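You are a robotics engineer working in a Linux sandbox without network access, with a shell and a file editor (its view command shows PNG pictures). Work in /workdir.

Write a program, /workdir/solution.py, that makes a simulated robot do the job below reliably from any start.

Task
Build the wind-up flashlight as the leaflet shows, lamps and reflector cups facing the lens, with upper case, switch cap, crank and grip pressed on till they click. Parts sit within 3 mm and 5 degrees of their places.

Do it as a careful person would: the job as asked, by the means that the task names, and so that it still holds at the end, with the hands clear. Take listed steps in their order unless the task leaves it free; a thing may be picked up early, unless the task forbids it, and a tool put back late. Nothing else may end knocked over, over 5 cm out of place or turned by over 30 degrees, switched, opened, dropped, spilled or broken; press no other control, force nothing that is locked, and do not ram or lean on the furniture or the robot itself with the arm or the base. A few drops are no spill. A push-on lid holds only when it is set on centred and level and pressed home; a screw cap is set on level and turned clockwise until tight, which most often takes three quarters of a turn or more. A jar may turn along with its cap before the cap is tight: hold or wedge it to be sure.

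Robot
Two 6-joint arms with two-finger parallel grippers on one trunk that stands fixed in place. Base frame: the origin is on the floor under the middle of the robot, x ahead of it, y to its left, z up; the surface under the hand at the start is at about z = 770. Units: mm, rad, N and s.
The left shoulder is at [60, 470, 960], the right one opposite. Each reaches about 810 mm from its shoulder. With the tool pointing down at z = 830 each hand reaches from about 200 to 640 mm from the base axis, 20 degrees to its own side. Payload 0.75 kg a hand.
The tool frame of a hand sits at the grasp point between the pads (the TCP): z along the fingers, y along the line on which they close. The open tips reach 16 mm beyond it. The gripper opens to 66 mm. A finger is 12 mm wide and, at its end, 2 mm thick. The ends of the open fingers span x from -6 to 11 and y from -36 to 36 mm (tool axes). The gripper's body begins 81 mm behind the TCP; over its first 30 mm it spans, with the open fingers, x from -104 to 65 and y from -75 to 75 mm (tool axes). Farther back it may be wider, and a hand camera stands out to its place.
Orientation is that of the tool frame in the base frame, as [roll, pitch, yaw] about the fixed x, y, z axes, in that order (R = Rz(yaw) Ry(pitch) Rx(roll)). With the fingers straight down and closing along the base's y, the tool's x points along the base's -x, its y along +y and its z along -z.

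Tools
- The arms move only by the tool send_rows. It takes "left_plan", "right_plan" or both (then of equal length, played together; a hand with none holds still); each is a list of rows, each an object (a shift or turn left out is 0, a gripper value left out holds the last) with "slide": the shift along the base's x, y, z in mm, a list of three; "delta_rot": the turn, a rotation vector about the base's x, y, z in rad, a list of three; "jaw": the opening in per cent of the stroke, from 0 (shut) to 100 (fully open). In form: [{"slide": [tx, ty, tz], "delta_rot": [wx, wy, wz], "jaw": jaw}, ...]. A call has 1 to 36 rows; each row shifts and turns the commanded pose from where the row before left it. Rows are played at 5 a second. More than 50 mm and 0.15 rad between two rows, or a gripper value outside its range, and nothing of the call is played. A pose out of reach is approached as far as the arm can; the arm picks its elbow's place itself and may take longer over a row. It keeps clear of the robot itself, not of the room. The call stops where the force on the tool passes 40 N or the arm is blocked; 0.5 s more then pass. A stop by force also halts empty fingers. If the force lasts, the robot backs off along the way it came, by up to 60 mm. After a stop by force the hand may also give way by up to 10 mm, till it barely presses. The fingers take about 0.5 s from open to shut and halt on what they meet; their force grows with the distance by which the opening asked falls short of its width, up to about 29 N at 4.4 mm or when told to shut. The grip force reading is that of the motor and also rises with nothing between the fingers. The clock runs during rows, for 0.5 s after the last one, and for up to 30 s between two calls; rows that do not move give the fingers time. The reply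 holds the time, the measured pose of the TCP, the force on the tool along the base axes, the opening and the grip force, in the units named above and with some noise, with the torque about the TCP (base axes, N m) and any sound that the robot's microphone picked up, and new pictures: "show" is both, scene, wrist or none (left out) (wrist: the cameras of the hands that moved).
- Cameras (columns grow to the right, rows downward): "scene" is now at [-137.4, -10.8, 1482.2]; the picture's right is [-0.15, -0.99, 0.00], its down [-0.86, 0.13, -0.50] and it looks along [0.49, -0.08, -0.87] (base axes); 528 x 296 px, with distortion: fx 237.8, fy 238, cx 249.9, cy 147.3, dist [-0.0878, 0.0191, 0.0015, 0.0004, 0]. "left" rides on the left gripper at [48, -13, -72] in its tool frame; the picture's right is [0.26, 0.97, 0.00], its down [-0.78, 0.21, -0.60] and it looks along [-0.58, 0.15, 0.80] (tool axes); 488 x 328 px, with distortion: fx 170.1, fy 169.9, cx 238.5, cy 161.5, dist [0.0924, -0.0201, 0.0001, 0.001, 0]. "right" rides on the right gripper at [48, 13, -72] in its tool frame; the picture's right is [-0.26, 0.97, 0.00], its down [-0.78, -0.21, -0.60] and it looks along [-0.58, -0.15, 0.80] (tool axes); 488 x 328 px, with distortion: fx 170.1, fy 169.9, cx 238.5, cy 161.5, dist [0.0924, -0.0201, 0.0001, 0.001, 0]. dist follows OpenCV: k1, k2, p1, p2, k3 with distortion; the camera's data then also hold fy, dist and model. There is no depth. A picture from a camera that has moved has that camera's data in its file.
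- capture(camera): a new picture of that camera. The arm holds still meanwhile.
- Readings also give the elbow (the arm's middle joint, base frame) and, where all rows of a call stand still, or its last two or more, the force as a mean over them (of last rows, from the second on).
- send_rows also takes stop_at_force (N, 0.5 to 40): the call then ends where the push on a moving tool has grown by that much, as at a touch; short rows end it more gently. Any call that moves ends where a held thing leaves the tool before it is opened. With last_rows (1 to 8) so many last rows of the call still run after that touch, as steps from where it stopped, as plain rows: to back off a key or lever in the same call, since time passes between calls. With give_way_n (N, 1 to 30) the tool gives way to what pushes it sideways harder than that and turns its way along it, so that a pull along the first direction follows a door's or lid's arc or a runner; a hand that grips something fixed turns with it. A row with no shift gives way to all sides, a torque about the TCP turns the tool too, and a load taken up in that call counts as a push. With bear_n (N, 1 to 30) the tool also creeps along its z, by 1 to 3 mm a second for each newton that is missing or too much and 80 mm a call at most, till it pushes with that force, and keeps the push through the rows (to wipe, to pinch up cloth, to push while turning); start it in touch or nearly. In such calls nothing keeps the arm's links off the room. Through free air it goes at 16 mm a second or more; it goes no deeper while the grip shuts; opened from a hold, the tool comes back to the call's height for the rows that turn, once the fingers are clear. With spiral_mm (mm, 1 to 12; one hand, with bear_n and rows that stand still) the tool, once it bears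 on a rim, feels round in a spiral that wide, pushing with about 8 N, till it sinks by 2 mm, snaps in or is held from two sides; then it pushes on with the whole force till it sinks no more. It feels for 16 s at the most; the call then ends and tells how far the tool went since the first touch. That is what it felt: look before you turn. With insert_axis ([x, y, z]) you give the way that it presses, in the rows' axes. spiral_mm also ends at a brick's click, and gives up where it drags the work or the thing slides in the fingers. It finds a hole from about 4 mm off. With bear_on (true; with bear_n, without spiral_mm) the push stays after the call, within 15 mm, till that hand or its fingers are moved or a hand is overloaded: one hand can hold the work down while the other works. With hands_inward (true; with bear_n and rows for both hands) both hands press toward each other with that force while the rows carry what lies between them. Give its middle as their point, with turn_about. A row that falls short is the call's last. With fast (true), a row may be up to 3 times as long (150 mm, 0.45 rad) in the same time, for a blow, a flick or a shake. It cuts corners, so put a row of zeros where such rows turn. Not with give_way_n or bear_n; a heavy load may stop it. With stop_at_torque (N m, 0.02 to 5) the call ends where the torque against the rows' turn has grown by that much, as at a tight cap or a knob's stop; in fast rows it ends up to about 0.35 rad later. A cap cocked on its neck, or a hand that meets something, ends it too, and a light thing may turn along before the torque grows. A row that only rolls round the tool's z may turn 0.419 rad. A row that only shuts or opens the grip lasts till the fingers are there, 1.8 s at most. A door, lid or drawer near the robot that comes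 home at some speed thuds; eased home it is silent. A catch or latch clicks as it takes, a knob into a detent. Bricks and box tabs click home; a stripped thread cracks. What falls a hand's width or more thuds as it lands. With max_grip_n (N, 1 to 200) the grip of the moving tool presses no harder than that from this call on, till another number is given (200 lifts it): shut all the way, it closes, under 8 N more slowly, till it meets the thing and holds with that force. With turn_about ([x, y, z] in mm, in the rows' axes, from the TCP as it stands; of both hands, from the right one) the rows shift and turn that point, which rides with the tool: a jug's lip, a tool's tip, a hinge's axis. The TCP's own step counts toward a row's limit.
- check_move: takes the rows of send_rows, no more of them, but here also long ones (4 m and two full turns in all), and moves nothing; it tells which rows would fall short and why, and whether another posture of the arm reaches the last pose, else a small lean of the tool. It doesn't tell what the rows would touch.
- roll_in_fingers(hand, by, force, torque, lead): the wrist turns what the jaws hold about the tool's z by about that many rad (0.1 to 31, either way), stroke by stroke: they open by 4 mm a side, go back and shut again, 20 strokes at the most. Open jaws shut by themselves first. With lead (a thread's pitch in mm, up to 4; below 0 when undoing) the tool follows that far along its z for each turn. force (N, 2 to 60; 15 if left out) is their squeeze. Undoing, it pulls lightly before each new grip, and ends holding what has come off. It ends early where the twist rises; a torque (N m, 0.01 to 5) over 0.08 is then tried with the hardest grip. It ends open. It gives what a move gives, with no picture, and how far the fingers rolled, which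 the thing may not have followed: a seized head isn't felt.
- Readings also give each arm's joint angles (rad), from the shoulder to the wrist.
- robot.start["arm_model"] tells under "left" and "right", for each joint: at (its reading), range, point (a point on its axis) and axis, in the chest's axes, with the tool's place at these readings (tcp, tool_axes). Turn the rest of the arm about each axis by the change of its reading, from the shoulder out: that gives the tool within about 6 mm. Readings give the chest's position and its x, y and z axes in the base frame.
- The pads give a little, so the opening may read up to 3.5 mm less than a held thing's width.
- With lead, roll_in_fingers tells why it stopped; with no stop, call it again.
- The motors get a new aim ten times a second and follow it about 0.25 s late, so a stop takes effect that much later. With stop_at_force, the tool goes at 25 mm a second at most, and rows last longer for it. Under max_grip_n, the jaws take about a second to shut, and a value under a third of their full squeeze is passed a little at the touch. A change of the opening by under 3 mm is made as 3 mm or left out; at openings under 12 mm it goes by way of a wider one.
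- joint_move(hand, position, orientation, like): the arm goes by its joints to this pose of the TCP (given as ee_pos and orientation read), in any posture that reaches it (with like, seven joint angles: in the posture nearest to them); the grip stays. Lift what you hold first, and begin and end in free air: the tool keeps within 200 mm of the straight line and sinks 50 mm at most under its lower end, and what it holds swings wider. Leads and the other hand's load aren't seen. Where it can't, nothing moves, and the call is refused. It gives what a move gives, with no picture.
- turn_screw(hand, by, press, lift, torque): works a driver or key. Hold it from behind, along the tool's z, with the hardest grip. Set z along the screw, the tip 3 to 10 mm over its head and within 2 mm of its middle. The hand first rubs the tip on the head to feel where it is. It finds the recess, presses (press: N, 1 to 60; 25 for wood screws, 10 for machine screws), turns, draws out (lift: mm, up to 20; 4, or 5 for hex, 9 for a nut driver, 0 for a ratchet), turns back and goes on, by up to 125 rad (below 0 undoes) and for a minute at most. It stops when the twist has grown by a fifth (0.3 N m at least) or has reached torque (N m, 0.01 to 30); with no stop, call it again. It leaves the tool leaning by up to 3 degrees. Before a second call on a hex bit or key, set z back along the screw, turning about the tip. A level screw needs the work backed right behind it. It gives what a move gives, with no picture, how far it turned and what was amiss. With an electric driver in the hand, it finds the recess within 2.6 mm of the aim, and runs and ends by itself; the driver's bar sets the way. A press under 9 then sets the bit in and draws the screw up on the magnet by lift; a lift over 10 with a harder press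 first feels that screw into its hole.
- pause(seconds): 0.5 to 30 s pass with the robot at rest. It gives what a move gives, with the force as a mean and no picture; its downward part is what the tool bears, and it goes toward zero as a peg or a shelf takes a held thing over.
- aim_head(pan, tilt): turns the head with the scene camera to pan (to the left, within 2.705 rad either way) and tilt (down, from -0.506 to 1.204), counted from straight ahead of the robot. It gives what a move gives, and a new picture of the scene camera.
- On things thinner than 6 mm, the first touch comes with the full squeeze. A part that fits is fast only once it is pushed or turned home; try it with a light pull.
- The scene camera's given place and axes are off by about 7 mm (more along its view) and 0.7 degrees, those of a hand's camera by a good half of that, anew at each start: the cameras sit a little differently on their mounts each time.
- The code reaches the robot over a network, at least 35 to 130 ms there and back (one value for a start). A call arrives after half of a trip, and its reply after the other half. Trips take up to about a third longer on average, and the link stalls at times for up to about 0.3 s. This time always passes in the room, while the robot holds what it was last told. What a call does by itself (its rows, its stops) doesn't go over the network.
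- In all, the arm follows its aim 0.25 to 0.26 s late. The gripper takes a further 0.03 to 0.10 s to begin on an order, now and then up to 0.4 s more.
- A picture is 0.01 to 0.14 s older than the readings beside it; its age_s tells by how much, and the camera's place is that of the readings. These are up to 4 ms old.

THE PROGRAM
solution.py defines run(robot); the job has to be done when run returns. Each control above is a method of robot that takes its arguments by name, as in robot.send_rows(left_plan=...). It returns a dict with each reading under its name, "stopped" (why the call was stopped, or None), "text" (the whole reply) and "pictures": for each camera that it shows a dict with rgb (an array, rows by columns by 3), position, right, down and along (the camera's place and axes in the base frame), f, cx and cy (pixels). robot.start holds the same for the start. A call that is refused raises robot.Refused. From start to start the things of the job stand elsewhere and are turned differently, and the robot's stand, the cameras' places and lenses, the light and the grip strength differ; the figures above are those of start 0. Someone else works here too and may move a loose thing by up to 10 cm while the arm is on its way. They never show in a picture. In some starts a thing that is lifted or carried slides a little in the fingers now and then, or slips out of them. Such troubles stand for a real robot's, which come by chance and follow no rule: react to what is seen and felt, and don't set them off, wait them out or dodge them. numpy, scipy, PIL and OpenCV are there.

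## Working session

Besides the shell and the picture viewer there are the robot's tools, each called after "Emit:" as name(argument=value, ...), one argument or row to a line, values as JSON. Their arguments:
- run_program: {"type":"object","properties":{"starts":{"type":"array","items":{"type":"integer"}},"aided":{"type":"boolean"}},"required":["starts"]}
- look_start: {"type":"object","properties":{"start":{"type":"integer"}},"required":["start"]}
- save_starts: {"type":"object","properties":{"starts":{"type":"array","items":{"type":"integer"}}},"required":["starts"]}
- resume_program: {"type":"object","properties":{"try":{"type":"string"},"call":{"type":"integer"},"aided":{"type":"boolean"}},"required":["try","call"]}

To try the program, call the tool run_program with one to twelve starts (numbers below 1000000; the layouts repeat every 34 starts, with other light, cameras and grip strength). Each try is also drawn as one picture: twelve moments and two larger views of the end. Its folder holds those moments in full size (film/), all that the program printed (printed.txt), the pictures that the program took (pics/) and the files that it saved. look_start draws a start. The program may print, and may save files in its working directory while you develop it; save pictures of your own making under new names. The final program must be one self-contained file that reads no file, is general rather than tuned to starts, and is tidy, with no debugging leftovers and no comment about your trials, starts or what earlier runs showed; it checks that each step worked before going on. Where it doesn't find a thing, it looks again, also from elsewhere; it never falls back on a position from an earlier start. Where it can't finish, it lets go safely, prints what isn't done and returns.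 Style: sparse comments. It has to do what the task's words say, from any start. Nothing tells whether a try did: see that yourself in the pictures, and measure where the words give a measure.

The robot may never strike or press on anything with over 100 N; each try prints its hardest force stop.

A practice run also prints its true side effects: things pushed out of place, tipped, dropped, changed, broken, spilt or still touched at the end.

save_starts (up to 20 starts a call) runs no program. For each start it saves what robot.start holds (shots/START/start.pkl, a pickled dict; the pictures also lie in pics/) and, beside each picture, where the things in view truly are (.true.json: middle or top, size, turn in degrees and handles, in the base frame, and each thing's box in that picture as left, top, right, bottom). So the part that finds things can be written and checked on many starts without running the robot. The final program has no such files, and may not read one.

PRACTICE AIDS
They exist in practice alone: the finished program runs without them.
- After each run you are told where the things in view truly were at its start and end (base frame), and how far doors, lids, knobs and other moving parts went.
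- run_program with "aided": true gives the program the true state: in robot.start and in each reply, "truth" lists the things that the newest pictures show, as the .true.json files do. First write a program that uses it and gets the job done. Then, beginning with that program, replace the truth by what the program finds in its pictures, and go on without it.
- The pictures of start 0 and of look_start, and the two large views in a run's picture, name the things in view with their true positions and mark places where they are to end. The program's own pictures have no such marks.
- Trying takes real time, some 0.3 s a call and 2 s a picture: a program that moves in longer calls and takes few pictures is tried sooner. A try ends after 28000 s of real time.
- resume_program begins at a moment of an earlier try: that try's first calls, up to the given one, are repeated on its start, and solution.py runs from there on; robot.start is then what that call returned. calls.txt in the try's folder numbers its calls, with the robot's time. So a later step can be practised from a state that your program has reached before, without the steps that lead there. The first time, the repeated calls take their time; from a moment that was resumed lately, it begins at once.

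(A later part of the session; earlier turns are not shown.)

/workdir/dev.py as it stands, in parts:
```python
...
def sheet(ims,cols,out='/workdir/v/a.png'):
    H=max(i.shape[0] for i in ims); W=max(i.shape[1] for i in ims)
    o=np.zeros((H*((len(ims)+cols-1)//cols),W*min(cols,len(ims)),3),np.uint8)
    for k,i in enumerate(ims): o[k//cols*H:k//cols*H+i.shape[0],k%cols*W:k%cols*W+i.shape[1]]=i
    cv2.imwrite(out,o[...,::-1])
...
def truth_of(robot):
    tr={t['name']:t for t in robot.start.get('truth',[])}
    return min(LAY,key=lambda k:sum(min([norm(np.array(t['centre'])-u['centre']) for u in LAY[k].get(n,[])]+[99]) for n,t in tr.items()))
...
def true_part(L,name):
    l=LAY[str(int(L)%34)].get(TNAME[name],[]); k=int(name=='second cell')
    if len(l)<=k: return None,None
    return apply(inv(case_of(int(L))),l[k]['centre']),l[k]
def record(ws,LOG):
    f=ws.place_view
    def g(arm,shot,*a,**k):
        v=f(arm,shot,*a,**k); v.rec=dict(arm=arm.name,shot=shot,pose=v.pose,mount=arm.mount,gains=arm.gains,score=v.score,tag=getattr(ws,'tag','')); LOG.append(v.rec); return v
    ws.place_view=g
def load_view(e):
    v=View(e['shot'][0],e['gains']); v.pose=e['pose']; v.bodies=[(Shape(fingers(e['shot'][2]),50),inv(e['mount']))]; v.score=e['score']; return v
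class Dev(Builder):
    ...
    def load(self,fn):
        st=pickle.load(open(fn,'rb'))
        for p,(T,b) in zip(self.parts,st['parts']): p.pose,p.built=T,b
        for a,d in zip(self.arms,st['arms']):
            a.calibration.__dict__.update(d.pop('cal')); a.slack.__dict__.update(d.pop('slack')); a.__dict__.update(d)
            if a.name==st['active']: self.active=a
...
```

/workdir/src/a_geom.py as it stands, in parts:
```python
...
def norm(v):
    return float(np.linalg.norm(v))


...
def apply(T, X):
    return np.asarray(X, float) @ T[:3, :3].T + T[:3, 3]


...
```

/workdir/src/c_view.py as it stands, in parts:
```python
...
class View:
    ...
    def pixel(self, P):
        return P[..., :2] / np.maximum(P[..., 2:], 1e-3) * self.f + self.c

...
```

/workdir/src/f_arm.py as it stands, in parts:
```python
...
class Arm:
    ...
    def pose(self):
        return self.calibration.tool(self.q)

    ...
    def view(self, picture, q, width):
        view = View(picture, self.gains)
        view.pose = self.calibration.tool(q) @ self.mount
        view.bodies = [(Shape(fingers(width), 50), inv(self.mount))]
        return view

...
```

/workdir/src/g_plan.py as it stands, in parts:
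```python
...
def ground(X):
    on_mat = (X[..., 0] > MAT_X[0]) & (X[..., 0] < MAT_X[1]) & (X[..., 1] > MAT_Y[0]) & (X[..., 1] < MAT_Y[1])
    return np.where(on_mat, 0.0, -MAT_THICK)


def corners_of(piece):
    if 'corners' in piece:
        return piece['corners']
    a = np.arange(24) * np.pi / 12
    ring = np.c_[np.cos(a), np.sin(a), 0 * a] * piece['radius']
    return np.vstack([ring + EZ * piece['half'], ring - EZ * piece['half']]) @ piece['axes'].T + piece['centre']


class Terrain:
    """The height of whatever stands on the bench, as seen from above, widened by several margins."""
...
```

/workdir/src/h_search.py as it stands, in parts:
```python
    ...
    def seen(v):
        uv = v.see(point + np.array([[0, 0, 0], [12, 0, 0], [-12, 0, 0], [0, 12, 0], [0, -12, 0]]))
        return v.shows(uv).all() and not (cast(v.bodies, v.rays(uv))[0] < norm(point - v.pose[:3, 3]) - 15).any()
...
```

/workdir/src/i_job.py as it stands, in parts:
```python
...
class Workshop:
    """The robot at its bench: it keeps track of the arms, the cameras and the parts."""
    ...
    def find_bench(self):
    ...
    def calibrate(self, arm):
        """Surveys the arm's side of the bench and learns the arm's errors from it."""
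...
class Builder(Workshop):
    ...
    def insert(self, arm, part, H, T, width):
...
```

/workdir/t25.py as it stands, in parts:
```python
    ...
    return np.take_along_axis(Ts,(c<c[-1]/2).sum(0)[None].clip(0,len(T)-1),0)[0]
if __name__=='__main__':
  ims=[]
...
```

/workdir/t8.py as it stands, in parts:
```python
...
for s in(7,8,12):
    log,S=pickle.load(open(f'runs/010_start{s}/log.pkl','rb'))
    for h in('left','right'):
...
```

View /workdir/v/a.png

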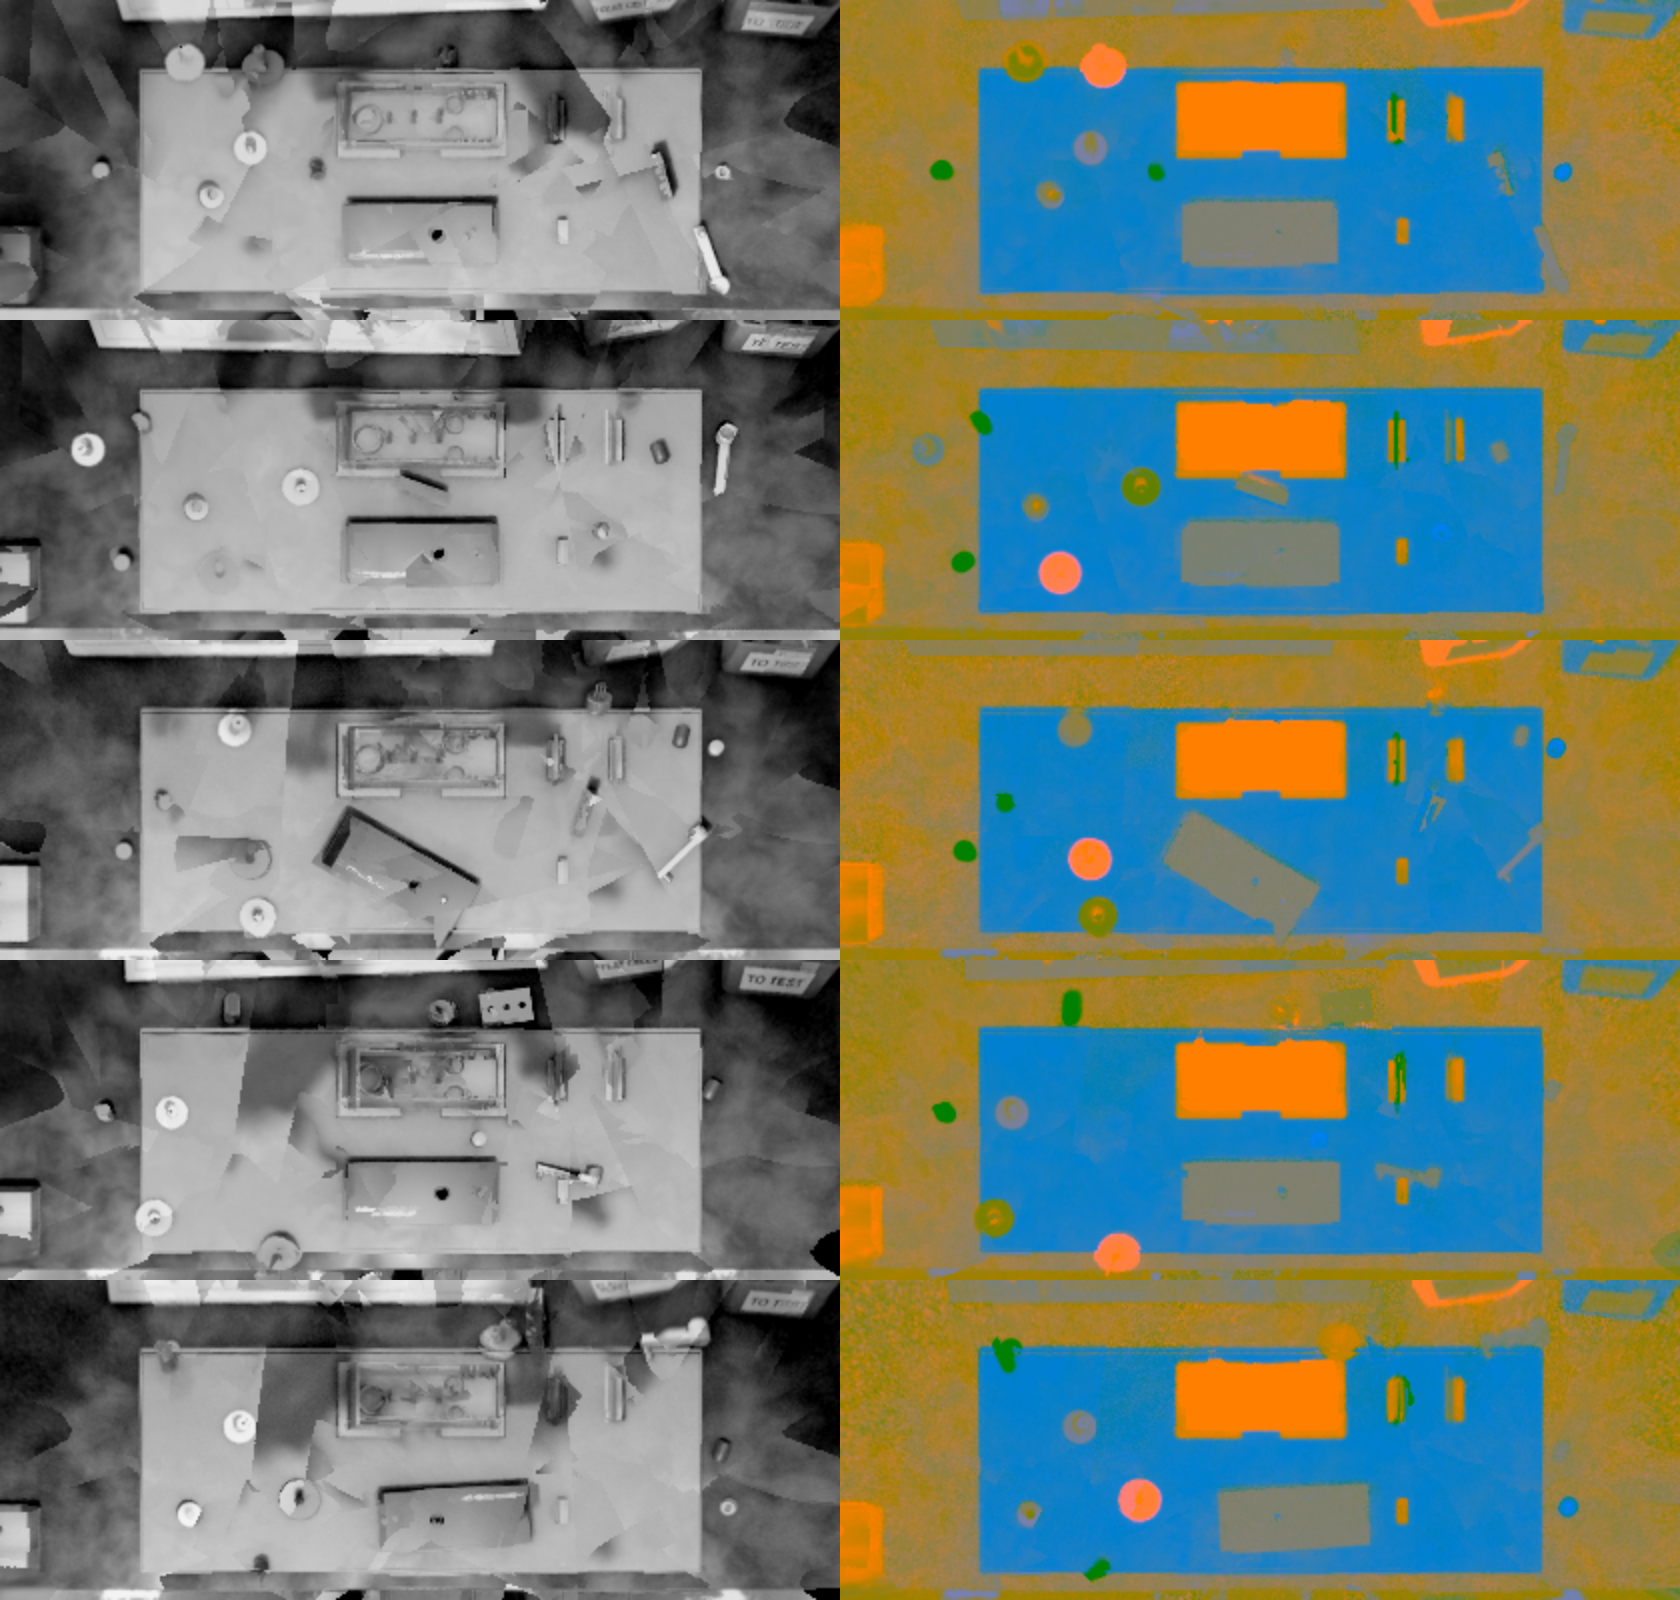

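```bash
cd /workdir; cat > solution.py <<'E'
import sys; sys.path.insert(0,'/workdir')
from dev import *
def run(robot):
    L=truth_of(robot); ws=Workshop(robot); LOG=[]; ws.find_bench()
    V=sum([ws.calibrate(a) for a in ws.arms[:0]],[])
    record(ws,LOG)
    for a in ws.arms: V+=ws.calibrate(a)
    pickle.dump(dict(L=L,survey=[v.rec for v in V],bench=inv(ws.arms[0].calibration.room)),open('log.pkl','wb'))
    print(L,np.array([v.score for v in V]))
E
```

```text
(no output)
```

Emit:
run_program(
  starts=[1,3,6,8,10,11,12,13,22,28,29,33],
  aided=true,
)

```text
start 1: the program ran to its end; ended at 98 s after 36 calls; force stops 0; side effects: none; picture: runs/030_start1/film.png
truly, at the start (base frame, mm): dynamo middle [507.0, 132.0, 791.0], turned -157.0 degrees; storage cell middle [535.0, 302.0, 780.0], turned 138.0 degrees; storage cell middle [426.0, 240.0, 789.0], turned -132.0 degrees; small gear middle [462.0, 337.0, 779.0], turned -23.0 degrees; middle gear middle [527.0, 217.0, 783.0], turned 122.0 degrees; drive gear middle [316.0, 226.0, 792.0], turned 171.0 degrees; lamp board middle [470.0, -115.0, 794.0], turned -90.0 degrees; triple reflector middle [347.0, -228.0, 794.0], turned 143.0 degrees; front lens middle [470.0, -175.0, 794.0], turned -90.0 degrees; upper case middle [345.0, 72.0, 792.0], turned 108.0 degrees; winding crank middle [371.0, -131.0, 786.0], turned -141.0 degrees; crank grip middle [546.0, -36.0, 779.0], turned -5.0 degrees; dead battery middle [348.0, 430.0, 798.0], turned 147.0 degrees; new white battery middle [312.0, 430.0, 798.0], turned 147.0 degrees; lower case middle [470.0, 20.0, 796.0], turned -90.0 degrees; assembly board middle [410.0, 20.0, 779.0], turned -90.0 degrees
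truly, at the end (base frame, mm): dynamo middle [507.0, 132.0, 791.0], turned -157.0 degrees; storage cell middle [535.0, 302.0, 780.0], turned 138.0 degrees; storage cell middle [426.0, 240.0, 789.0], turned -132.0 degrees; small gear middle [462.0, 337.0, 779.0], turned -23.0 degrees; middle gear middle [527.0, 217.0, 783.0], turned 122.0 degrees; drive gear middle [316.0, 226.0, 792.0], turned 171.0 degrees; lamp board middle [470.0, -115.0, 794.0], turned -90.0 degrees; triple reflector middle [347.0, -228.0, 794.0], turned 143.0 degrees; front lens middle [470.0, -175.0, 794.0], turned -90.0 degrees; upper case middle [345.0, 72.0, 792.0], turned 108.0 degrees; switch cap middle [420.0, -273.0, 774.0], turned 116.0 degrees; winding crank middle [371.0, -131.0, 786.0], turned -141.0 degrees; crank grip middle [546.0, -36.0, 779.0], turned -5.0 degrees; flat battery box middle [608.0, -185.0, 791.0], turned -81.0 degrees; untested alkaline battery middle [600.0, -295.0, 779.0], turned -3.0 degrees; untested alkaline battery middle [589.0, -317.0, 779.0], turned 157.0 degrees
1 [0.49 0.49 0.48 0.39 0.46 0.35 0.42 0.59 0.48 0.38 0.5  0.43 0.42 0.23 0.38 0.32]

start 3: the program ran to its end; ended at 96 s after 36 calls; force stops 0; side effects: none; picture: runs/030_start3/film.png
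truly, at the start (base frame, mm): dynamo middle [354.0, 208.0, 791.0], turned -128.0 degrees; storage cell middle [540.0, 198.0, 777.0], turned -93.0 degrees; storage cell middle [474.0, 312.0, 789.0], turned -70.0 degrees; small gear middle [478.0, 249.0, 788.0], turned 83.0 degrees; middle gear middle [364.0, 338.0, 786.0], turned 25.0 degrees; drive gear middle [530.0, 323.0, 789.0], turned 13.0 degrees; lamp board middle [470.0, -65.0, 794.0], turned -90.0 degrees; triple reflector middle [496.0, -203.0, 794.0], turned 31.0 degrees; front lens middle [470.0, -125.0, 794.0], turned -90.0 degrees; upper case middle [360.0, 70.0, 792.0], turned -90.0 degrees; switch cap middle [534.0, 7.0, 774.0], turned 33.0 degrees; winding crank middle [404.0, -75.0, 786.0], turned 28.0 degrees; crank grip middle [448.0, -198.0, 786.0], turned 106.0 degrees; assembly board middle [410.0, 70.0, 779.0], turned -90.0 degrees; lower case middle [470.0, 70.0, 796.0], turned -90.0 degrees; dead battery middle [348.0, 480.0, 798.0], turned 147.0 degrees
truly, at the end (base frame, mm): dynamo middle [354.0, 208.0, 791.0], turned -128.0 degrees; storage cell middle [540.0, 198.0, 777.0], turned -93.0 degrees; storage cell middle [474.0, 312.0, 789.0], turned -70.0 degrees; small gear middle [478.0, 249.0, 788.0], turned 83.0 degrees; middle gear middle [364.0, 338.0, 786.0], turned 25.0 degrees; drive gear middle [530.0, 323.0, 789.0], turned 13.0 degrees; lamp board middle [470.0, -65.0, 794.0], turned -90.0 degrees; triple reflector middle [496.0, -203.0, 794.0], turned 31.0 degrees; front lens middle [470.0, -125.0, 794.0], turned -90.0 degrees; upper case middle [360.0, 70.0, 792.0], turned -90.0 degrees; switch cap middle [534.0, 7.0, 774.0], turned 33.0 degrees; winding crank middle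 [404.0, -75.0, 786.0], turned 28.0 degrees; crank grip middle [448.0, -198.0, 786.0], turned 106.0 degrees; flat battery box middle [608.0, -135.0, 791.0], turned -81.0 degrees; untested alkaline battery middle [589.0, -267.0, 779.0], turned 157.0 degrees; test battery box middle [592.0, -280.0, 791.0], turned -95.0 degrees
truly, parts that move: test key slides from 0 (shut) to 2 (open) mm: -0 at the start, -0 to -0 on the way, -0 at the end
3 [0.4  0.44 0.45 0.43 0.4  0.4  0.42 0.57 0.53 0.43 0.51 0.49 0.46 0.38 0.3  0.39]

start 6: the program ran to its end; ended at 97 s after 37 calls; force stops 0; side effects: none; picture: runs/030_start6/film.png
truly, at the start (base frame, mm): dynamo middle [346.0, 172.0, 791.0], turned -82.0 degrees; storage cell middle [519.0, 170.0, 789.0], turned 142.0 degrees; storage cell middle [486.0, 233.0, 780.0], turned -155.0 degrees; small gear middle [418.0, 110.0, 788.0], turned -35.0 degrees; middle gear middle [531.0, 73.0, 782.0], turned -19.0 degrees; drive gear middle [350.0, 103.0, 792.0], turned -99.0 degrees; lamp board middle [470.0, -215.0, 794.0], turned -90.0 degrees; triple reflector middle [423.0, -373.0, 791.0], turned -31.0 degrees; front lens middle [470.0, -275.0, 794.0], turned -90.0 degrees; upper case middle [360.0, -80.0, 792.0], turned -90.0 degrees; switch cap middle [358.0, -347.0, 783.0], turned -100.0 degrees; winding crank middle [334.0, -281.0, 786.0], turned 146.0 degrees; crank grip middle [482.0, -189.0, 786.0], turned -76.0 degrees; assembly board middle [410.0, -80.0, 779.0], turned -90.0 degrees; dead battery middle [348.0, 330.0, 798.0], turned 147.0 degrees; new white battery middle [312.0, 330.0, 798.0], turned 147.0 degrees
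truly, at the end (base frame, mm): dynamo middle [346.0, 172.0, 791.0], turned -82.0 degrees; storage cell middle [519.0, 170.0, 789.0], turned 142.0 degrees; storage cell middle [486.0, 233.0, 780.0], turned -155.0 degrees; small gear middle [418.0, 110.0, 788.0], turned -35.0 degrees; middle gear middle [531.0, 73.0, 782.0], turned -19.0 degrees; drive gear middle [350.0, 103.0, 792.0], turned -99.0 degrees; lamp board middle [470.0, -215.0, 794.0], turned -90.0 degrees; triple reflector middle [423.0, -373.0, 791.0], turned -31.0 degrees; front lens middle [470.0, -275.0, 794.0], turned -90.0 degrees; upper case middle [360.0, -80.0, 792.0], turned -90.0 degrees; winding crank middle [334.0, -281.0, 786.0], turned 146.0 degrees; crank grip middle [482.0, -189.0, 786.0], turned -76.0 degrees; flat battery box middle [608.0, -285.0, 791.0], turned -81.0 degrees; untested alkaline battery middle [600.0, -395.0, 779.0], turned -3.0 degrees; untested alkaline battery middle [589.0, -417.0, 779.0], turned 157.0 degrees; new white battery middle [312.0, 420.0, 798.0], turned 147.0 degrees
6 [0.5  0.49 0.49 0.58 0.57 0.54 0.44 0.6  0.41 0.39 0.43 0.42 0.37 0.28 0.41 0.31]

start 8: the program ran to its end; ended at 98 s after 36 calls; force stops 0; side effects: none; picture: runs/030_start8/film.png
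truly, at the start (base frame, mm): dynamo middle [632.0, 148.0, 782.0], turned 57.0 degrees; storage cell middle [504.0, 122.0, 789.0], turned -38.0 degrees; storage cell middle [532.0, 332.0, 780.0], turned 49.0 degrees; small gear middle [527.0, 204.0, 788.0], turned 30.0 degrees; middle gear middle [481.0, 315.0, 781.0], turned 165.0 degrees; drive gear middle [431.0, 250.0, 792.0], turned 65.0 degrees; lamp board middle [570.0, -115.0, 794.0], turned -90.0 degrees; triple reflector middle [403.0, -237.0, 794.0], turned 172.0 degrees; front lens middle [570.0, -175.0, 794.0], turned -90.0 degrees; upper case middle [460.0, 20.0, 792.0], turned -90.0 degrees; switch cap middle [509.0, -77.0, 783.0], turned 102.0 degrees; winding crank middle [480.0, -219.0, 786.0], turned 170.0 degrees; crank grip middle [542.0, -276.0, 777.0], turned -109.0 degrees; new white battery middle [412.0, 430.0, 798.0], turned 147.0 degrees; dead battery middle [448.0, 430.0, 798.0], turned 147.0 degrees; assembly board middle [510.0, 20.0, 779.0], turned -90.0 degrees
truly, at the end (base frame, mm): dynamo middle [632.0, 148.0, 782.0], turned 57.0 degrees; storage cell middle [504.0, 122.0, 789.0], turned -38.0 degrees; storage cell middle [532.0, 332.0, 780.0], turned 49.0 degrees; small gear middle [527.0, 204.0, 788.0], turned 30.0 degrees; middle gear middle [481.0, 315.0, 781.0], turned 165.0 degrees; drive gear middle [431.0, 250.0, 792.0], turned 65.0 degrees; lamp board middle [570.0, -115.0, 794.0], turned -90.0 degrees; triple reflector middle [403.0, -237.0, 794.0], turned 172.0 degrees; front lens middle [570.0, -175.0, 794.0], turned -90.0 degrees; upper case middle [460.0, 20.0, 792.0], turned -90.0 degrees; switch cap middle [509.0, -77.0, 783.0], turned 102.0 degrees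; winding crank middle [480.0, -219.0, 786.0], turned 170.0 degrees; flat battery box middle [708.0, -185.0, 791.0], turned -81.0 degrees; lower case middle [570.0, 20.0, 796.0], turned -90.0 degrees; assembly board middle [510.0, 20.0, 779.0], turned -90.0 degrees; new white battery middle [412.0, 430.0, 798.0], turned 147.0 degrees
8 [0.44 0.48 0.44 0.48 0.51 0.42 0.47 0.4  0.51 0.52 0.46 0.46 0.51 0.29 0.43 0.42]

start 10: the program ran to its end; ended at 105 s after 36 calls; force stops 0; side effects: none; picture: runs/030_start10/film.png
truly, at the start (base frame, mm): dynamo middle [583.0, 163.0, 782.0], turned 20.0 degrees; storage cell middle [335.0, 19.0, 777.0], turned -89.0 degrees; storage cell middle [522.0, 136.0, 789.0], turned 101.0 degrees; small gear middle [534.0, 302.0, 779.0], turned 85.0 degrees; middle gear middle [385.0, 216.0, 786.0], turned -78.0 degrees; drive gear middle [495.0, 89.0, 792.0], turned 90.0 degrees; lamp board middle [520.0, -165.0, 794.0], turned -90.0 degrees; triple reflector middle [456.0, -181.0, 794.0], turned 114.0 degrees; front lens middle [520.0, -225.0, 794.0], turned -90.0 degrees; upper case middle [410.0, -30.0, 792.0], turned -90.0 degrees; switch cap middle [579.0, -244.0, 774.0], turned -102.0 degrees; winding crank middle [451.0, -305.0, 786.0], turned -172.0 degrees; crank grip middle [373.0, -331.0, 777.0], turned -115.0 degrees; assembly board middle [460.0, -30.0, 779.0], turned -90.0 degrees; lower case middle [520.0, -30.0, 796.0], turned -90.0 degrees; new white battery middle [362.0, 380.0, 798.0], turned 147.0 degrees
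truly, at the end (base frame, mm): dynamo middle [583.0, 163.0, 782.0], turned 20.0 degrees; storage cell middle [335.0, 19.0, 777.0], turned -89.0 degrees; storage cell middle [522.0, 136.0, 789.0], turned 101.0 degrees; small gear middle [534.0, 302.0, 779.0], turned 85.0 degrees; middle gear middle [385.0, 216.0, 786.0], turned -78.0 degrees; drive gear middle [495.0, 89.0, 792.0], turned 90.0 degrees; lamp board middle [520.0, -165.0, 794.0], turned -90.0 degrees; triple reflector middle [456.0, -181.0, 794.0], turned 114.0 degrees; front lens middle [520.0, -225.0, 794.0], turned -90.0 degrees; upper case middle [410.0, -30.0, 792.0], turned -90.0 degrees; switch cap middle [579.0, -244.0, 774.0], turned -102.0 degrees; winding crank middle [451.0, -305.0, 786.0], turned -172.0 degrees; flat battery box middle [658.0, -235.0, 791.0], turned -81.0 degrees; untested alkaline battery middle [639.0, -367.0, 779.0], turned 157.0 degrees; test battery box middle [642.0, -380.0, 791.0], turned -95.0 degrees; lower case middle [520.0, -30.0, 796.0], turned -90.0 degrees
10 [0.47 0.48 0.49 0.41 0.43 0.37 0.41 0.45 0.49 0.45 0.47 0.44 0.42 0.27 0.36 0.37]

start 11: the program ran to its end; ended at 96 s after 36 calls; force stops 0; side effects: none; picture: runs/030_start11/film.png
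truly, at the start (base frame, mm): dynamo middle [371.0, 104.0, 791.0], turned -142.0 degrees; storage cell middle [392.0, 184.0, 789.0], turned -54.0 degrees; storage cell middle [499.0, 226.0, 789.0], turned 93.0 degrees; small gear middle [427.0, 232.0, 788.0], turned -150.0 degrees; middle gear middle [296.0, 158.0, 784.0], turned 122.0 degrees; drive gear middle [452.0, 111.0, 792.0], turned 74.0 degrees; lamp board middle [470.0, -165.0, 794.0], turned -90.0 degrees; triple reflector middle [492.0, -267.0, 794.0], turned -68.0 degrees; front lens middle [470.0, -225.0, 794.0], turned -90.0 degrees; upper case middle [308.0, -33.0, 791.0], turned -90.0 degrees; switch cap middle [393.0, -188.0, 783.0], turned -84.0 degrees; winding crank middle [322.0, -324.0, 782.0], turned 92.0 degrees; crank grip middle [526.0, -328.0, 777.0], turned -65.0 degrees; assembly board middle [410.0, -30.0, 779.0], turned -90.0 degrees; lower case middle [470.0, -30.0, 796.0], turned -90.0 degrees; dead battery middle [348.0, 380.0, 798.0], turned 147.0 degrees
truly, at the end (base frame, mm): dynamo middle [371.0, 104.0, 791.0], turned -142.0 degrees; storage cell middle [392.0, 184.0, 789.0], turned -54.0 degrees; storage cell middle [499.0, 226.0, 789.0], turned 93.0 degrees; small gear middle [427.0, 232.0, 788.0], turned -150.0 degrees; middle gear middle [296.0, 158.0, 784.0], turned 122.0 degrees; drive gear middle [452.0, 111.0, 792.0], turned 74.0 degrees; lamp board middle [470.0, -165.0, 794.0], turned -90.0 degrees; triple reflector middle [492.0, -267.0, 794.0], turned -68.0 degrees; front lens middle [470.0, -225.0, 794.0], turned -90.0 degrees; upper case middle [308.0, -33.0, 791.0], turned -90.0 degrees; switch cap middle [393.0, -188.0, 783.0], turned -84.0 degrees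; winding crank middle [322.0, -324.0, 782.0], turned 92.0 degrees; crank grip middle [526.0, -328.0, 777.0], turned -65.0 degrees; flat battery box middle [608.0, -235.0, 791.0], turned -81.0 degrees; new white battery middle [312.0, 425.0, 798.0], turned 147.0 degrees; untested alkaline battery middle [589.0, -367.0, 779.0], turned 157.0 degrees
11 [0.49 0.43 0.39 0.48 0.49 0.51 0.6  0.69 0.52 0.41 0.47 0.43 0.41 0.25 0.37 0.33]

start 12: the program ran to its end; ended at 91 s after 36 calls; force stops 0; side effects: none; picture: runs/030_start12/film.png
truly, at the start (base frame, mm): dynamo middle [483.0, -39.0, 791.0], turned -178.0 degrees; storage cell middle [419.0, -10.0, 789.0], turned -50.0 degrees; storage cell middle [589.0, 198.0, 789.0], turned -2.0 degrees; small gear middle [549.0, 248.0, 779.0], turned 150.0 degrees; middle gear middle [411.0, 181.0, 786.0], turned 155.0 degrees; drive gear middle [554.0, 61.0, 792.0], turned -135.0 degrees; lamp board middle [570.0, -215.0, 794.0], turned -90.0 degrees; triple reflector middle [634.0, -51.0, 785.0], turned 10.0 degrees; front lens middle [570.0, -275.0, 794.0], turned -90.0 degrees; upper case middle [451.0, -145.0, 792.0], turned -48.0 degrees; switch cap middle [617.0, -371.0, 774.0], turned 172.0 degrees; winding crank middle [644.0, -232.0, 779.0], turned -88.0 degrees; crank grip middle [469.0, -280.0, 786.0], turned -24.0 degrees; assembly board middle [510.0, -80.0, 779.0], turned -90.0 degrees; lower case middle [570.0, -80.0, 796.0], turned -90.0 degrees; new white battery middle [412.0, 330.0, 798.0], turned 147.0 degrees
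truly, at the end (base frame, mm): dynamo middle [483.0, -39.0, 791.0], turned -178.0 degrees; storage cell middle [589.0, 198.0, 789.0], turned -2.0 degrees; small gear middle [549.0, 248.0, 779.0], turned 150.0 degrees; middle gear middle [411.0, 181.0, 786.0], turned 155.0 degrees; drive gear middle [554.0, 61.0, 792.0], turned -135.0 degrees; lamp board middle [570.0, -215.0, 794.0], turned -90.0 degrees; triple reflector middle [634.0, -51.0, 785.0], turned 10.0 degrees; front lens middle [570.0, -275.0, 794.0], turned -90.0 degrees; upper case middle [451.0, -145.0, 792.0], turned -48.0 degrees; switch cap middle [617.0, -371.0, 774.0], turned 172.0 degrees; winding crank middle [644.0, -232.0, 779.0], turned -88.0 degrees; crank grip middle [469.0, -280.0, 786.0], turned -24.0 degrees; flat battery box middle [708.0, -285.0, 791.0], turned -81.0 degrees; test battery box middle [692.0, -430.0, 791.0], turned -95.0 degrees; untested alkaline battery middle [692.0, -456.0, 779.0], turned 17.0 degrees; lower case middle [570.0, -80.0, 796.0], turned -90.0 degrees
12 [0.45 0.47 0.44 0.54 0.51 0.43 0.49 0.6  0.5  0.45 0.49 0.46 0.46 0.3  0.5  0.33]

start 13: the program ran to its end; ended at 100 s after 38 calls; force stops 0; side effects: none; picture: runs/030_start13/film.png
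truly, at the start (base frame, mm): dynamo middle [310.0, 189.0, 791.0], turned -107.0 degrees; storage cell middle [483.0, 177.0, 789.0], turned 175.0 degrees; storage cell middle [425.0, 382.0, 780.0], turned 134.0 degrees; small gear middle [459.0, 340.0, 788.0], turned 174.0 degrees; middle gear middle [322.0, -103.0, 786.0], turned 38.0 degrees; drive gear middle [358.0, 225.0, 792.0], turned 83.0 degrees; lamp board middle [470.0, -65.0, 794.0], turned -90.0 degrees; triple reflector middle [467.0, -228.0, 791.0], turned 22.0 degrees; front lens middle [470.0, -125.0, 794.0], turned -90.0 degrees; upper case middle [346.0, 40.0, 792.0], turned 93.0 degrees; switch cap middle [533.0, -131.0, 774.0], turned -83.0 degrees; winding crank middle [385.0, -87.0, 786.0], turned 93.0 degrees; crank grip middle [320.0, -162.0, 786.0], turned 46.0 degrees; assembly board middle [410.0, 70.0, 779.0], turned -90.0 degrees; dead battery middle [348.0, 480.0, 798.0], turned 147.0 degrees; new white battery middle [312.0, 480.0, 798.0], turned 147.0 degrees
truly, at the end (base frame, mm): dynamo middle [310.0, 189.0, 791.0], turned -107.0 degrees; storage cell middle [483.0, 177.0, 789.0], turned 175.0 degrees; storage cell middle [425.0, 382.0, 780.0], turned 134.0 degrees; small gear middle [459.0, 340.0, 788.0], turned 174.0 degrees; middle gear middle [322.0, -103.0, 786.0], turned 38.0 degrees; drive gear middle [358.0, 225.0, 792.0], turned 83.0 degrees; lamp board middle [470.0, -65.0, 794.0], turned -90.0 degrees; triple reflector middle [467.0, -228.0, 791.0], turned 22.0 degrees; front lens middle [470.0, -125.0, 794.0], turned -90.0 degrees; upper case middle [346.0, 40.0, 792.0], turned 93.0 degrees; switch cap middle [533.0, -131.0, 774.0], turned -83.0 degrees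; winding crank middle [385.0, -87.0, 786.0], turned 93.0 degrees; flat battery box middle [608.0, -135.0, 791.0], turned -81.0 degrees; untested alkaline battery middle [589.0, -267.0, 779.0], turned 157.0 degrees; new white battery middle [312.0, 525.0, 798.0], turned 147.0 degrees; test battery box middle [592.0, -280.0, 791.0], turned -95.0 degrees
13 [0.52 0.49 0.59 0.53 0.48 0.35 0.49 0.5  0.48 0.44 0.48 0.47 0.45 0.4  0.35 0.4 ]

start 22: the program ran to its end; ended at 97 s after 36 calls; force stops 0; side effects: none; picture: runs/030_start22/film.png
truly, at the start (base frame, mm): dynamo middle [289.0, -20.0, 786.0], turned -89.0 degrees; storage cell middle [530.0, 168.0, 780.0], turned -36.0 degrees; storage cell middle [415.0, 227.0, 789.0], turned -84.0 degrees; small gear middle [509.0, 240.0, 788.0], turned 15.0 degrees; middle gear middle [304.0, 195.0, 786.0], turned -67.0 degrees; drive gear middle [398.0, 161.0, 792.0], turned 147.0 degrees; lamp board middle [470.0, -165.0, 794.0], turned -90.0 degrees; triple reflector middle [546.0, -280.0, 776.0], turned -11.0 degrees; front lens middle [470.0, -225.0, 794.0], turned -90.0 degrees; upper case middle [360.0, -30.0, 792.0], turned -90.0 degrees; switch cap middle [325.0, -162.0, 783.0], turned -64.0 degrees; winding crank middle [394.0, -214.0, 786.0], turned 70.0 degrees; crank grip middle [330.0, -265.0, 786.0], turned -26.0 degrees; assembly board middle [410.0, -30.0, 779.0], turned -90.0 degrees; lower case middle [470.0, -30.0, 796.0], turned -90.0 degrees; dead battery middle [348.0, 380.0, 798.0], turned 147.0 degrees
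truly, at the end (base frame, mm): dynamo middle [289.0, -20.0, 786.0], turned -89.0 degrees; storage cell middle [530.0, 168.0, 780.0], turned -36.0 degrees; storage cell middle [415.0, 227.0, 789.0], turned -84.0 degrees; small gear middle [509.0, 240.0, 788.0], turned 15.0 degrees; middle gear middle [304.0, 195.0, 786.0], turned -67.0 degrees; drive gear middle [398.0, 161.0, 792.0], turned 147.0 degrees; lamp board middle [470.0, -165.0, 794.0], turned -90.0 degrees; triple reflector middle [546.0, -280.0, 776.0], turned -11.0 degrees; front lens middle [470.0, -225.0, 794.0], turned -90.0 degrees; upper case middle [360.0, -30.0, 792.0], turned -90.0 degrees; switch cap middle [325.0, -162.0, 783.0], turned -64.0 degrees; winding crank middle [394.0, -214.0, 786.0], turned 70.0 degrees; crank grip middle [330.0, -265.0, 786.0], turned -26.0 degrees; flat battery box middle [608.0, -235.0, 791.0], turned -81.0 degrees; untested alkaline battery middle [600.0, -345.0, 779.0], turned -3.0 degrees; untested alkaline battery middle [589.0, -367.0, 779.0], turned 157.0 degrees
22 [0.47 0.47 0.44 0.42 0.43 0.29 0.31 0.55 0.48 0.46 0.47 0.45 0.44 0.24 0.4  0.4 ]

start 28: the program ran to its end; ended at 109 s after 38 calls; force stops 0; side effects: none; picture: runs/030_start28/film.png
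truly, at the start (base frame, mm): dynamo middle [352.0, 249.0, 791.0], turned -153.0 degrees; storage cell middle [454.0, 247.0, 789.0], turned 56.0 degrees; storage cell middle [518.0, 149.0, 789.0], turned -4.0 degrees; small gear middle [553.0, 293.0, 779.0], turned 30.0 degrees; middle gear middle [391.0, 103.0, 786.0], turned -145.0 degrees; drive gear middle [386.0, 171.0, 792.0], turned -157.0 degrees; lamp board middle [520.0, -165.0, 794.0], turned -90.0 degrees; triple reflector middle [555.0, -326.0, 791.0], turned -37.0 degrees; front lens middle [520.0, -225.0, 794.0], turned -90.0 degrees; upper case middle [410.0, -30.0, 792.0], turned -90.0 degrees; switch cap middle [444.0, -240.0, 783.0], turned -55.0 degrees; winding crank middle [362.0, -208.0, 786.0], turned 81.0 degrees; crank grip middle [497.0, -197.0, 786.0], turned -80.0 degrees; assembly board middle [460.0, -30.0, 779.0], turned -90.0 degrees; lower case middle [520.0, -30.0, 796.0], turned -90.0 degrees; new white battery middle [362.0, 380.0, 798.0], turned 147.0 degrees
truly, at the end (base frame, mm): dynamo middle [352.0, 249.0, 791.0], turned -153.0 degrees; storage cell middle [454.0, 247.0, 789.0], turned 56.0 degrees; storage cell middle [518.0, 149.0, 789.0], turned -4.0 degrees; small gear middle [553.0, 293.0, 779.0], turned 30.0 degrees; middle gear middle [391.0, 103.0, 786.0], turned -145.0 degrees; drive gear middle [386.0, 171.0, 792.0], turned -157.0 degrees; lamp board middle [520.0, -165.0, 794.0], turned -90.0 degrees; triple reflector middle [555.0, -326.0, 791.0], turned -37.0 degrees; front lens middle [520.0, -225.0, 794.0], turned -90.0 degrees; upper case middle [410.0, -30.0, 792.0], turned -90.0 degrees; switch cap middle [444.0, -240.0, 783.0], turned -55.0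 degrees; winding crank middle [362.0, -208.0, 786.0], turned 81.0 degrees; crank grip middle [497.0, -197.0, 786.0], turned -80.0 degrees; flat battery box middle [658.0, -235.0, 791.0], turned -81.0 degrees; untested alkaline battery middle [650.0, -345.0, 779.0], turned -3.0 degrees; untested alkaline battery middle [639.0, -367.0, 779.0], turned 157.0 degrees
28 [0.41 0.49 0.44 0.43 0.43 0.32 0.43 0.45 0.51 0.46 0.47 0.54 0.45 0.27 0.43 0.39]

start 29: the program ran to its end; ended at 102 s after 37 calls; force stops 0; side effects: none; picture: runs/030_start29/film.png
truly, at the start (base frame, mm): dynamo middle [603.0, 191.0, 791.0], turned 179.0 degrees; storage cell middle [421.0, 243.0, 789.0], turned -86.0 degrees; storage cell middle [564.0, 237.0, 789.0], turned -7.0 degrees; small gear middle [571.0, 365.0, 779.0], turned -108.0 degrees; middle gear middle [454.0, 353.0, 785.0], turned 39.0 degrees; drive gear middle [490.0, 278.0, 792.0], turned 58.0 degrees; lamp board middle [570.0, -65.0, 794.0], turned -90.0 degrees; triple reflector middle [420.0, -67.0, 794.0], turned -3.0 degrees; front lens middle [570.0, -125.0, 794.0], turned -90.0 degrees; upper case middle [439.0, 118.0, 792.0], turned 78.0 degrees; switch cap middle [450.0, -16.0, 783.0], turned -143.0 degrees; winding crank middle [502.0, -125.0, 786.0], turned -125.0 degrees; crank grip middle [538.0, -195.0, 786.0], turned -7.0 degrees; assembly board middle [510.0, 70.0, 779.0], turned -90.0 degrees; new white battery middle [412.0, 480.0, 798.0], turned 147.0 degrees; dead battery middle [448.0, 480.0, 798.0], turned 147.0 degrees
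truly, at the end (base frame, mm): dynamo middle [603.0, 191.0, 791.0], turned 179.0 degrees; storage cell middle [421.0, 243.0, 789.0], turned -86.0 degrees; storage cell middle [564.0, 237.0, 789.0], turned -7.0 degrees; small gear middle [571.0, 365.0, 779.0], turned -108.0 degrees; middle gear middle [454.0, 353.0, 785.0], turned 39.0 degrees; drive gear middle [490.0, 278.0, 792.0], turned 58.0 degrees; lamp board middle [570.0, -65.0, 794.0], turned -90.0 degrees; triple reflector middle [420.0, -67.0, 794.0], turned -3.0 degrees; front lens middle [570.0, -125.0, 794.0], turned -90.0 degrees; upper case middle [439.0, 118.0, 792.0], turned 78.0 degrees; switch cap middle [450.0, -16.0, 783.0], turned -143.0 degrees; winding crank middle [502.0, -125.0, 786.0], turned -125.0 degrees; crank grip middle [538.0, -195.0, 786.0], turned -7.0 degrees; flat battery box middle [708.0, -135.0, 791.0], turned -81.0 degrees; new white battery middle [412.0, 480.0, 798.0], turned 147.0 degrees; lower case middle [570.0, 70.0, 796.0], turned -90.0 degrees
29 [0.47 0.53 0.43 0.48 0.45 0.31 0.49 0.55 0.45 0.4  0.45 0.32 0.46 0.26 0.35 0.39]

start 33: the program ran to its end; ended at 91 s after 36 calls; force stops 0; side effects: none; picture: runs/030_start33/film.png
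truly, at the start (base frame, mm): dynamo middle [290.0, 245.0, 791.0], turned -18.0 degrees; storage cell middle [242.0, 135.0, 780.0], turned 60.0 degrees; storage cell middle [392.0, 391.0, 780.0], turned 123.0 degrees; small gear middle [440.0, 387.0, 779.0], turned -18.0 degrees; middle gear middle [469.0, 326.0, 786.0], turned -90.0 degrees; drive gear middle [483.0, 275.0, 788.0], turned -95.0 degrees; lamp board middle [420.0, -65.0, 794.0], turned -90.0 degrees; triple reflector middle [370.0, -30.0, 794.0], turned -104.0 degrees; front lens middle [420.0, -125.0, 794.0], turned -90.0 degrees; upper case middle [310.0, 70.0, 792.0], turned -90.0 degrees; switch cap middle [242.0, -133.0, 774.0], turned 74.0 degrees; winding crank middle [369.0, -187.0, 786.0], turned -10.0 degrees; crank grip middle [239.0, -165.0, 777.0], turned 178.0 degrees; assembly board middle [360.0, 70.0, 779.0], turned -90.0 degrees; lower case middle [420.0, 70.0, 796.0], turned -90.0 degrees; dead battery middle [298.0, 480.0, 798.0], turned 147.0 degrees
truly, at the end (base frame, mm): dynamo middle [290.0, 245.0, 791.0], turned -18.0 degrees; storage cell middle [242.0, 135.0, 780.0], turned 60.0 degrees; storage cell middle [392.0, 391.0, 780.0], turned 123.0 degrees; small gear middle [440.0, 387.0, 779.0], turned -18.0 degrees; middle gear middle [469.0, 326.0, 786.0], turned -90.0 degrees; drive gear middle [483.0, 275.0, 788.0], turned -95.0 degrees; lamp board middle [420.0, -65.0, 794.0], turned -90.0 degrees; triple reflector middle [370.0, -30.0, 794.0], turned -104.0 degrees; front lens middle [420.0, -125.0, 794.0], turned -90.0 degrees; upper case middle [310.0, 70.0, 792.0], turned -90.0 degrees; winding crank middle [369.0, -187.0, 786.0], turned -10.0 degrees;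 crank grip middle [239.0, -165.0, 777.0], turned 178.0 degrees; flat battery box middle [558.0, -135.0, 791.0], turned -81.0 degrees; new white battery middle [262.0, 480.0, 798.0], turned 147.0 degrees; untested alkaline battery middle [539.0, -267.0, 779.0], turned 157.0 degrees; dead battery middle [298.0, 525.0, 798.0], turned 147.0 degrees
33 [0.46 0.47 0.56 0.49 0.47 0.28 0.3  0.49 0.48 0.45 0.51 0.51 0.43 0.39 0.29 0.39]
```

```bash
cd /workdir
export OMP_NUM_THREADS=1; cat >> src/h_search.py <<'E'


class Overview:
    """The ground as many views show it, and how odd each place of it looks."""
    STEP = 2.0
    x, y = np.meshgrid(np.arange(-420, 420, STEP), np.arange(-196, 112, STEP))
    CELLS = np.dstack([x, y, ground(np.dstack([x, y]))])

    def __init__(self, views):
        self.views, self.tried = views, {}
        X, on_mat = self.CELLS + 3 * EZ, self.CELLS[..., 2] == 0
        tones, weights = map(np.array, zip(*[self.laid_flat(view, X) for view in views]))
        self.seen = np.minimum(weights.sum(0) / 0.4, 1)
        weights = (weights / (weights.sum(0) + 1e-6))[..., None]
        order = np.argsort(tones, 0)
        below = np.cumsum(np.take_along_axis(np.broadcast_to(weights, tones.shape), order, 0), 0) < 0.5
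        self.tones = np.take_along_axis(np.take_along_axis(tones, order, 0), below[:-1].sum(0)[None], 0)[0]
        colour = self.tones[..., 1:].copy()
        for area in on_mat, ~on_mat:
            plain = np.median(colour[area & (self.seen >= 0.5 * self.seen[area].max())], 0)
            colour[area] -= plain + blur(np.clip(colour - plain, -0.03, 0.03), 20, area * self.seen)[area]
        tint = (blur(colour, 2) ** 2).sum(-1) / np.where(on_mat, 0.12, 0.07) ** 2
        light = tones[..., 0] - self.tones[..., 0].mean()
        detail = sum(w[..., 0] * np.minimum(np.abs(v - blur(v, 4, w[..., 0] > 0)) / 0.25, 1) for v, w in zip(light, weights))
        border = cv2.morphologyEx(on_mat.astype(np.uint8), cv2.MORPH_GRADIENT, np.ones((7, 7)))
        self.odd = np.clip(tint / (1 + tint) * (1 - 0.5 * border) + np.maximum(blur(detail * (1 - border), 3) - 0.15, 0) * 2, 0, 1) * self.seen

    @staticmethod
    def laid_flat(view, X):
        free = view.inside.astype(np.uint8)
        for shape, T in view.bodies:
            for piece in shape.pieces:
                hull = cv2.convexHull(np.clip(view.pixel(apply(T, corners_of(piece))), -5000, 5000).astype(np.int32))
                cv2.fillConvexPoly(free, hull, 0)
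        P = apply(inv(view.pose), X)
        uv, far = view.pixel(P).astype(np.float32), np.linalg.norm(P, axis=-1)
        weight = (200 / np.maximum(far, 150)) ** 4 * (view.pose[2, 3] - X[..., 2]) / far * (P[..., 2] > 20)
        weight *= cv2.remap(cv2.erode(free, np.ones((9, 9))), uv, None, cv2.INTER_NEAREST)
        return cv2.remap(view.tones, uv, None, cv2.INTER_LINEAR), weight.astype(np.float32)

    def unexplained(self, bodies):
        heights = Terrain([(BENCH, I4)] + bodies).at(self.CELLS)
        return self.odd * (heights[..., 5] < 0.5) * (self.y < 92) * (self.y > -190)


def blur(image, mm, weight=None):
    if weight is None:
        return cv2.GaussianBlur(np.float32(image), (0, 0), mm / Overview.STEP)
    weight = np.float32(weight).reshape(weight.shape + (1,) * (image.ndim - 2))
    return blur(image * weight, mm) / (blur(weight, mm).reshape(weight.shape) + 1e-4)
E
cat > t26.py <<'E'
from dev import *
def logs(sel=None):
    for f in sorted(glob.glob('runs/0[13][80]_start*/log.pkl')):
        s=int(f.split('start')[1].split('/')[0])
        if 'runs/010' in f or (sel and s not in sel): continue
        D=pickle.load(open(f,'rb')); yield s,[load_view(e) for e in D['survey']]
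if __name__=='__main__':
  ims=[]
  for s,V in logs():
    t0=time.time(); O=Overview(V); a=np.repeat((O.unexplained([])*255)[...,None],3,-1).astype(np.uint8)
    for n,k,_ in STEPS:
        c,t=true_part(s,n)
        if c is not None: cv2.circle(a,(int((c[0]+420)/2),int((c[1]+196)/2)),1,(255,0,0),-1)
    a=a[::-1].copy(); cv2.putText(a,str(s),(3,13),0,.45,(0,255,0)); ims.append(a)
  print(time.time()-t0); sheet(ims,4)
E
python t26.py
```

```text
0.2787020206451416
```

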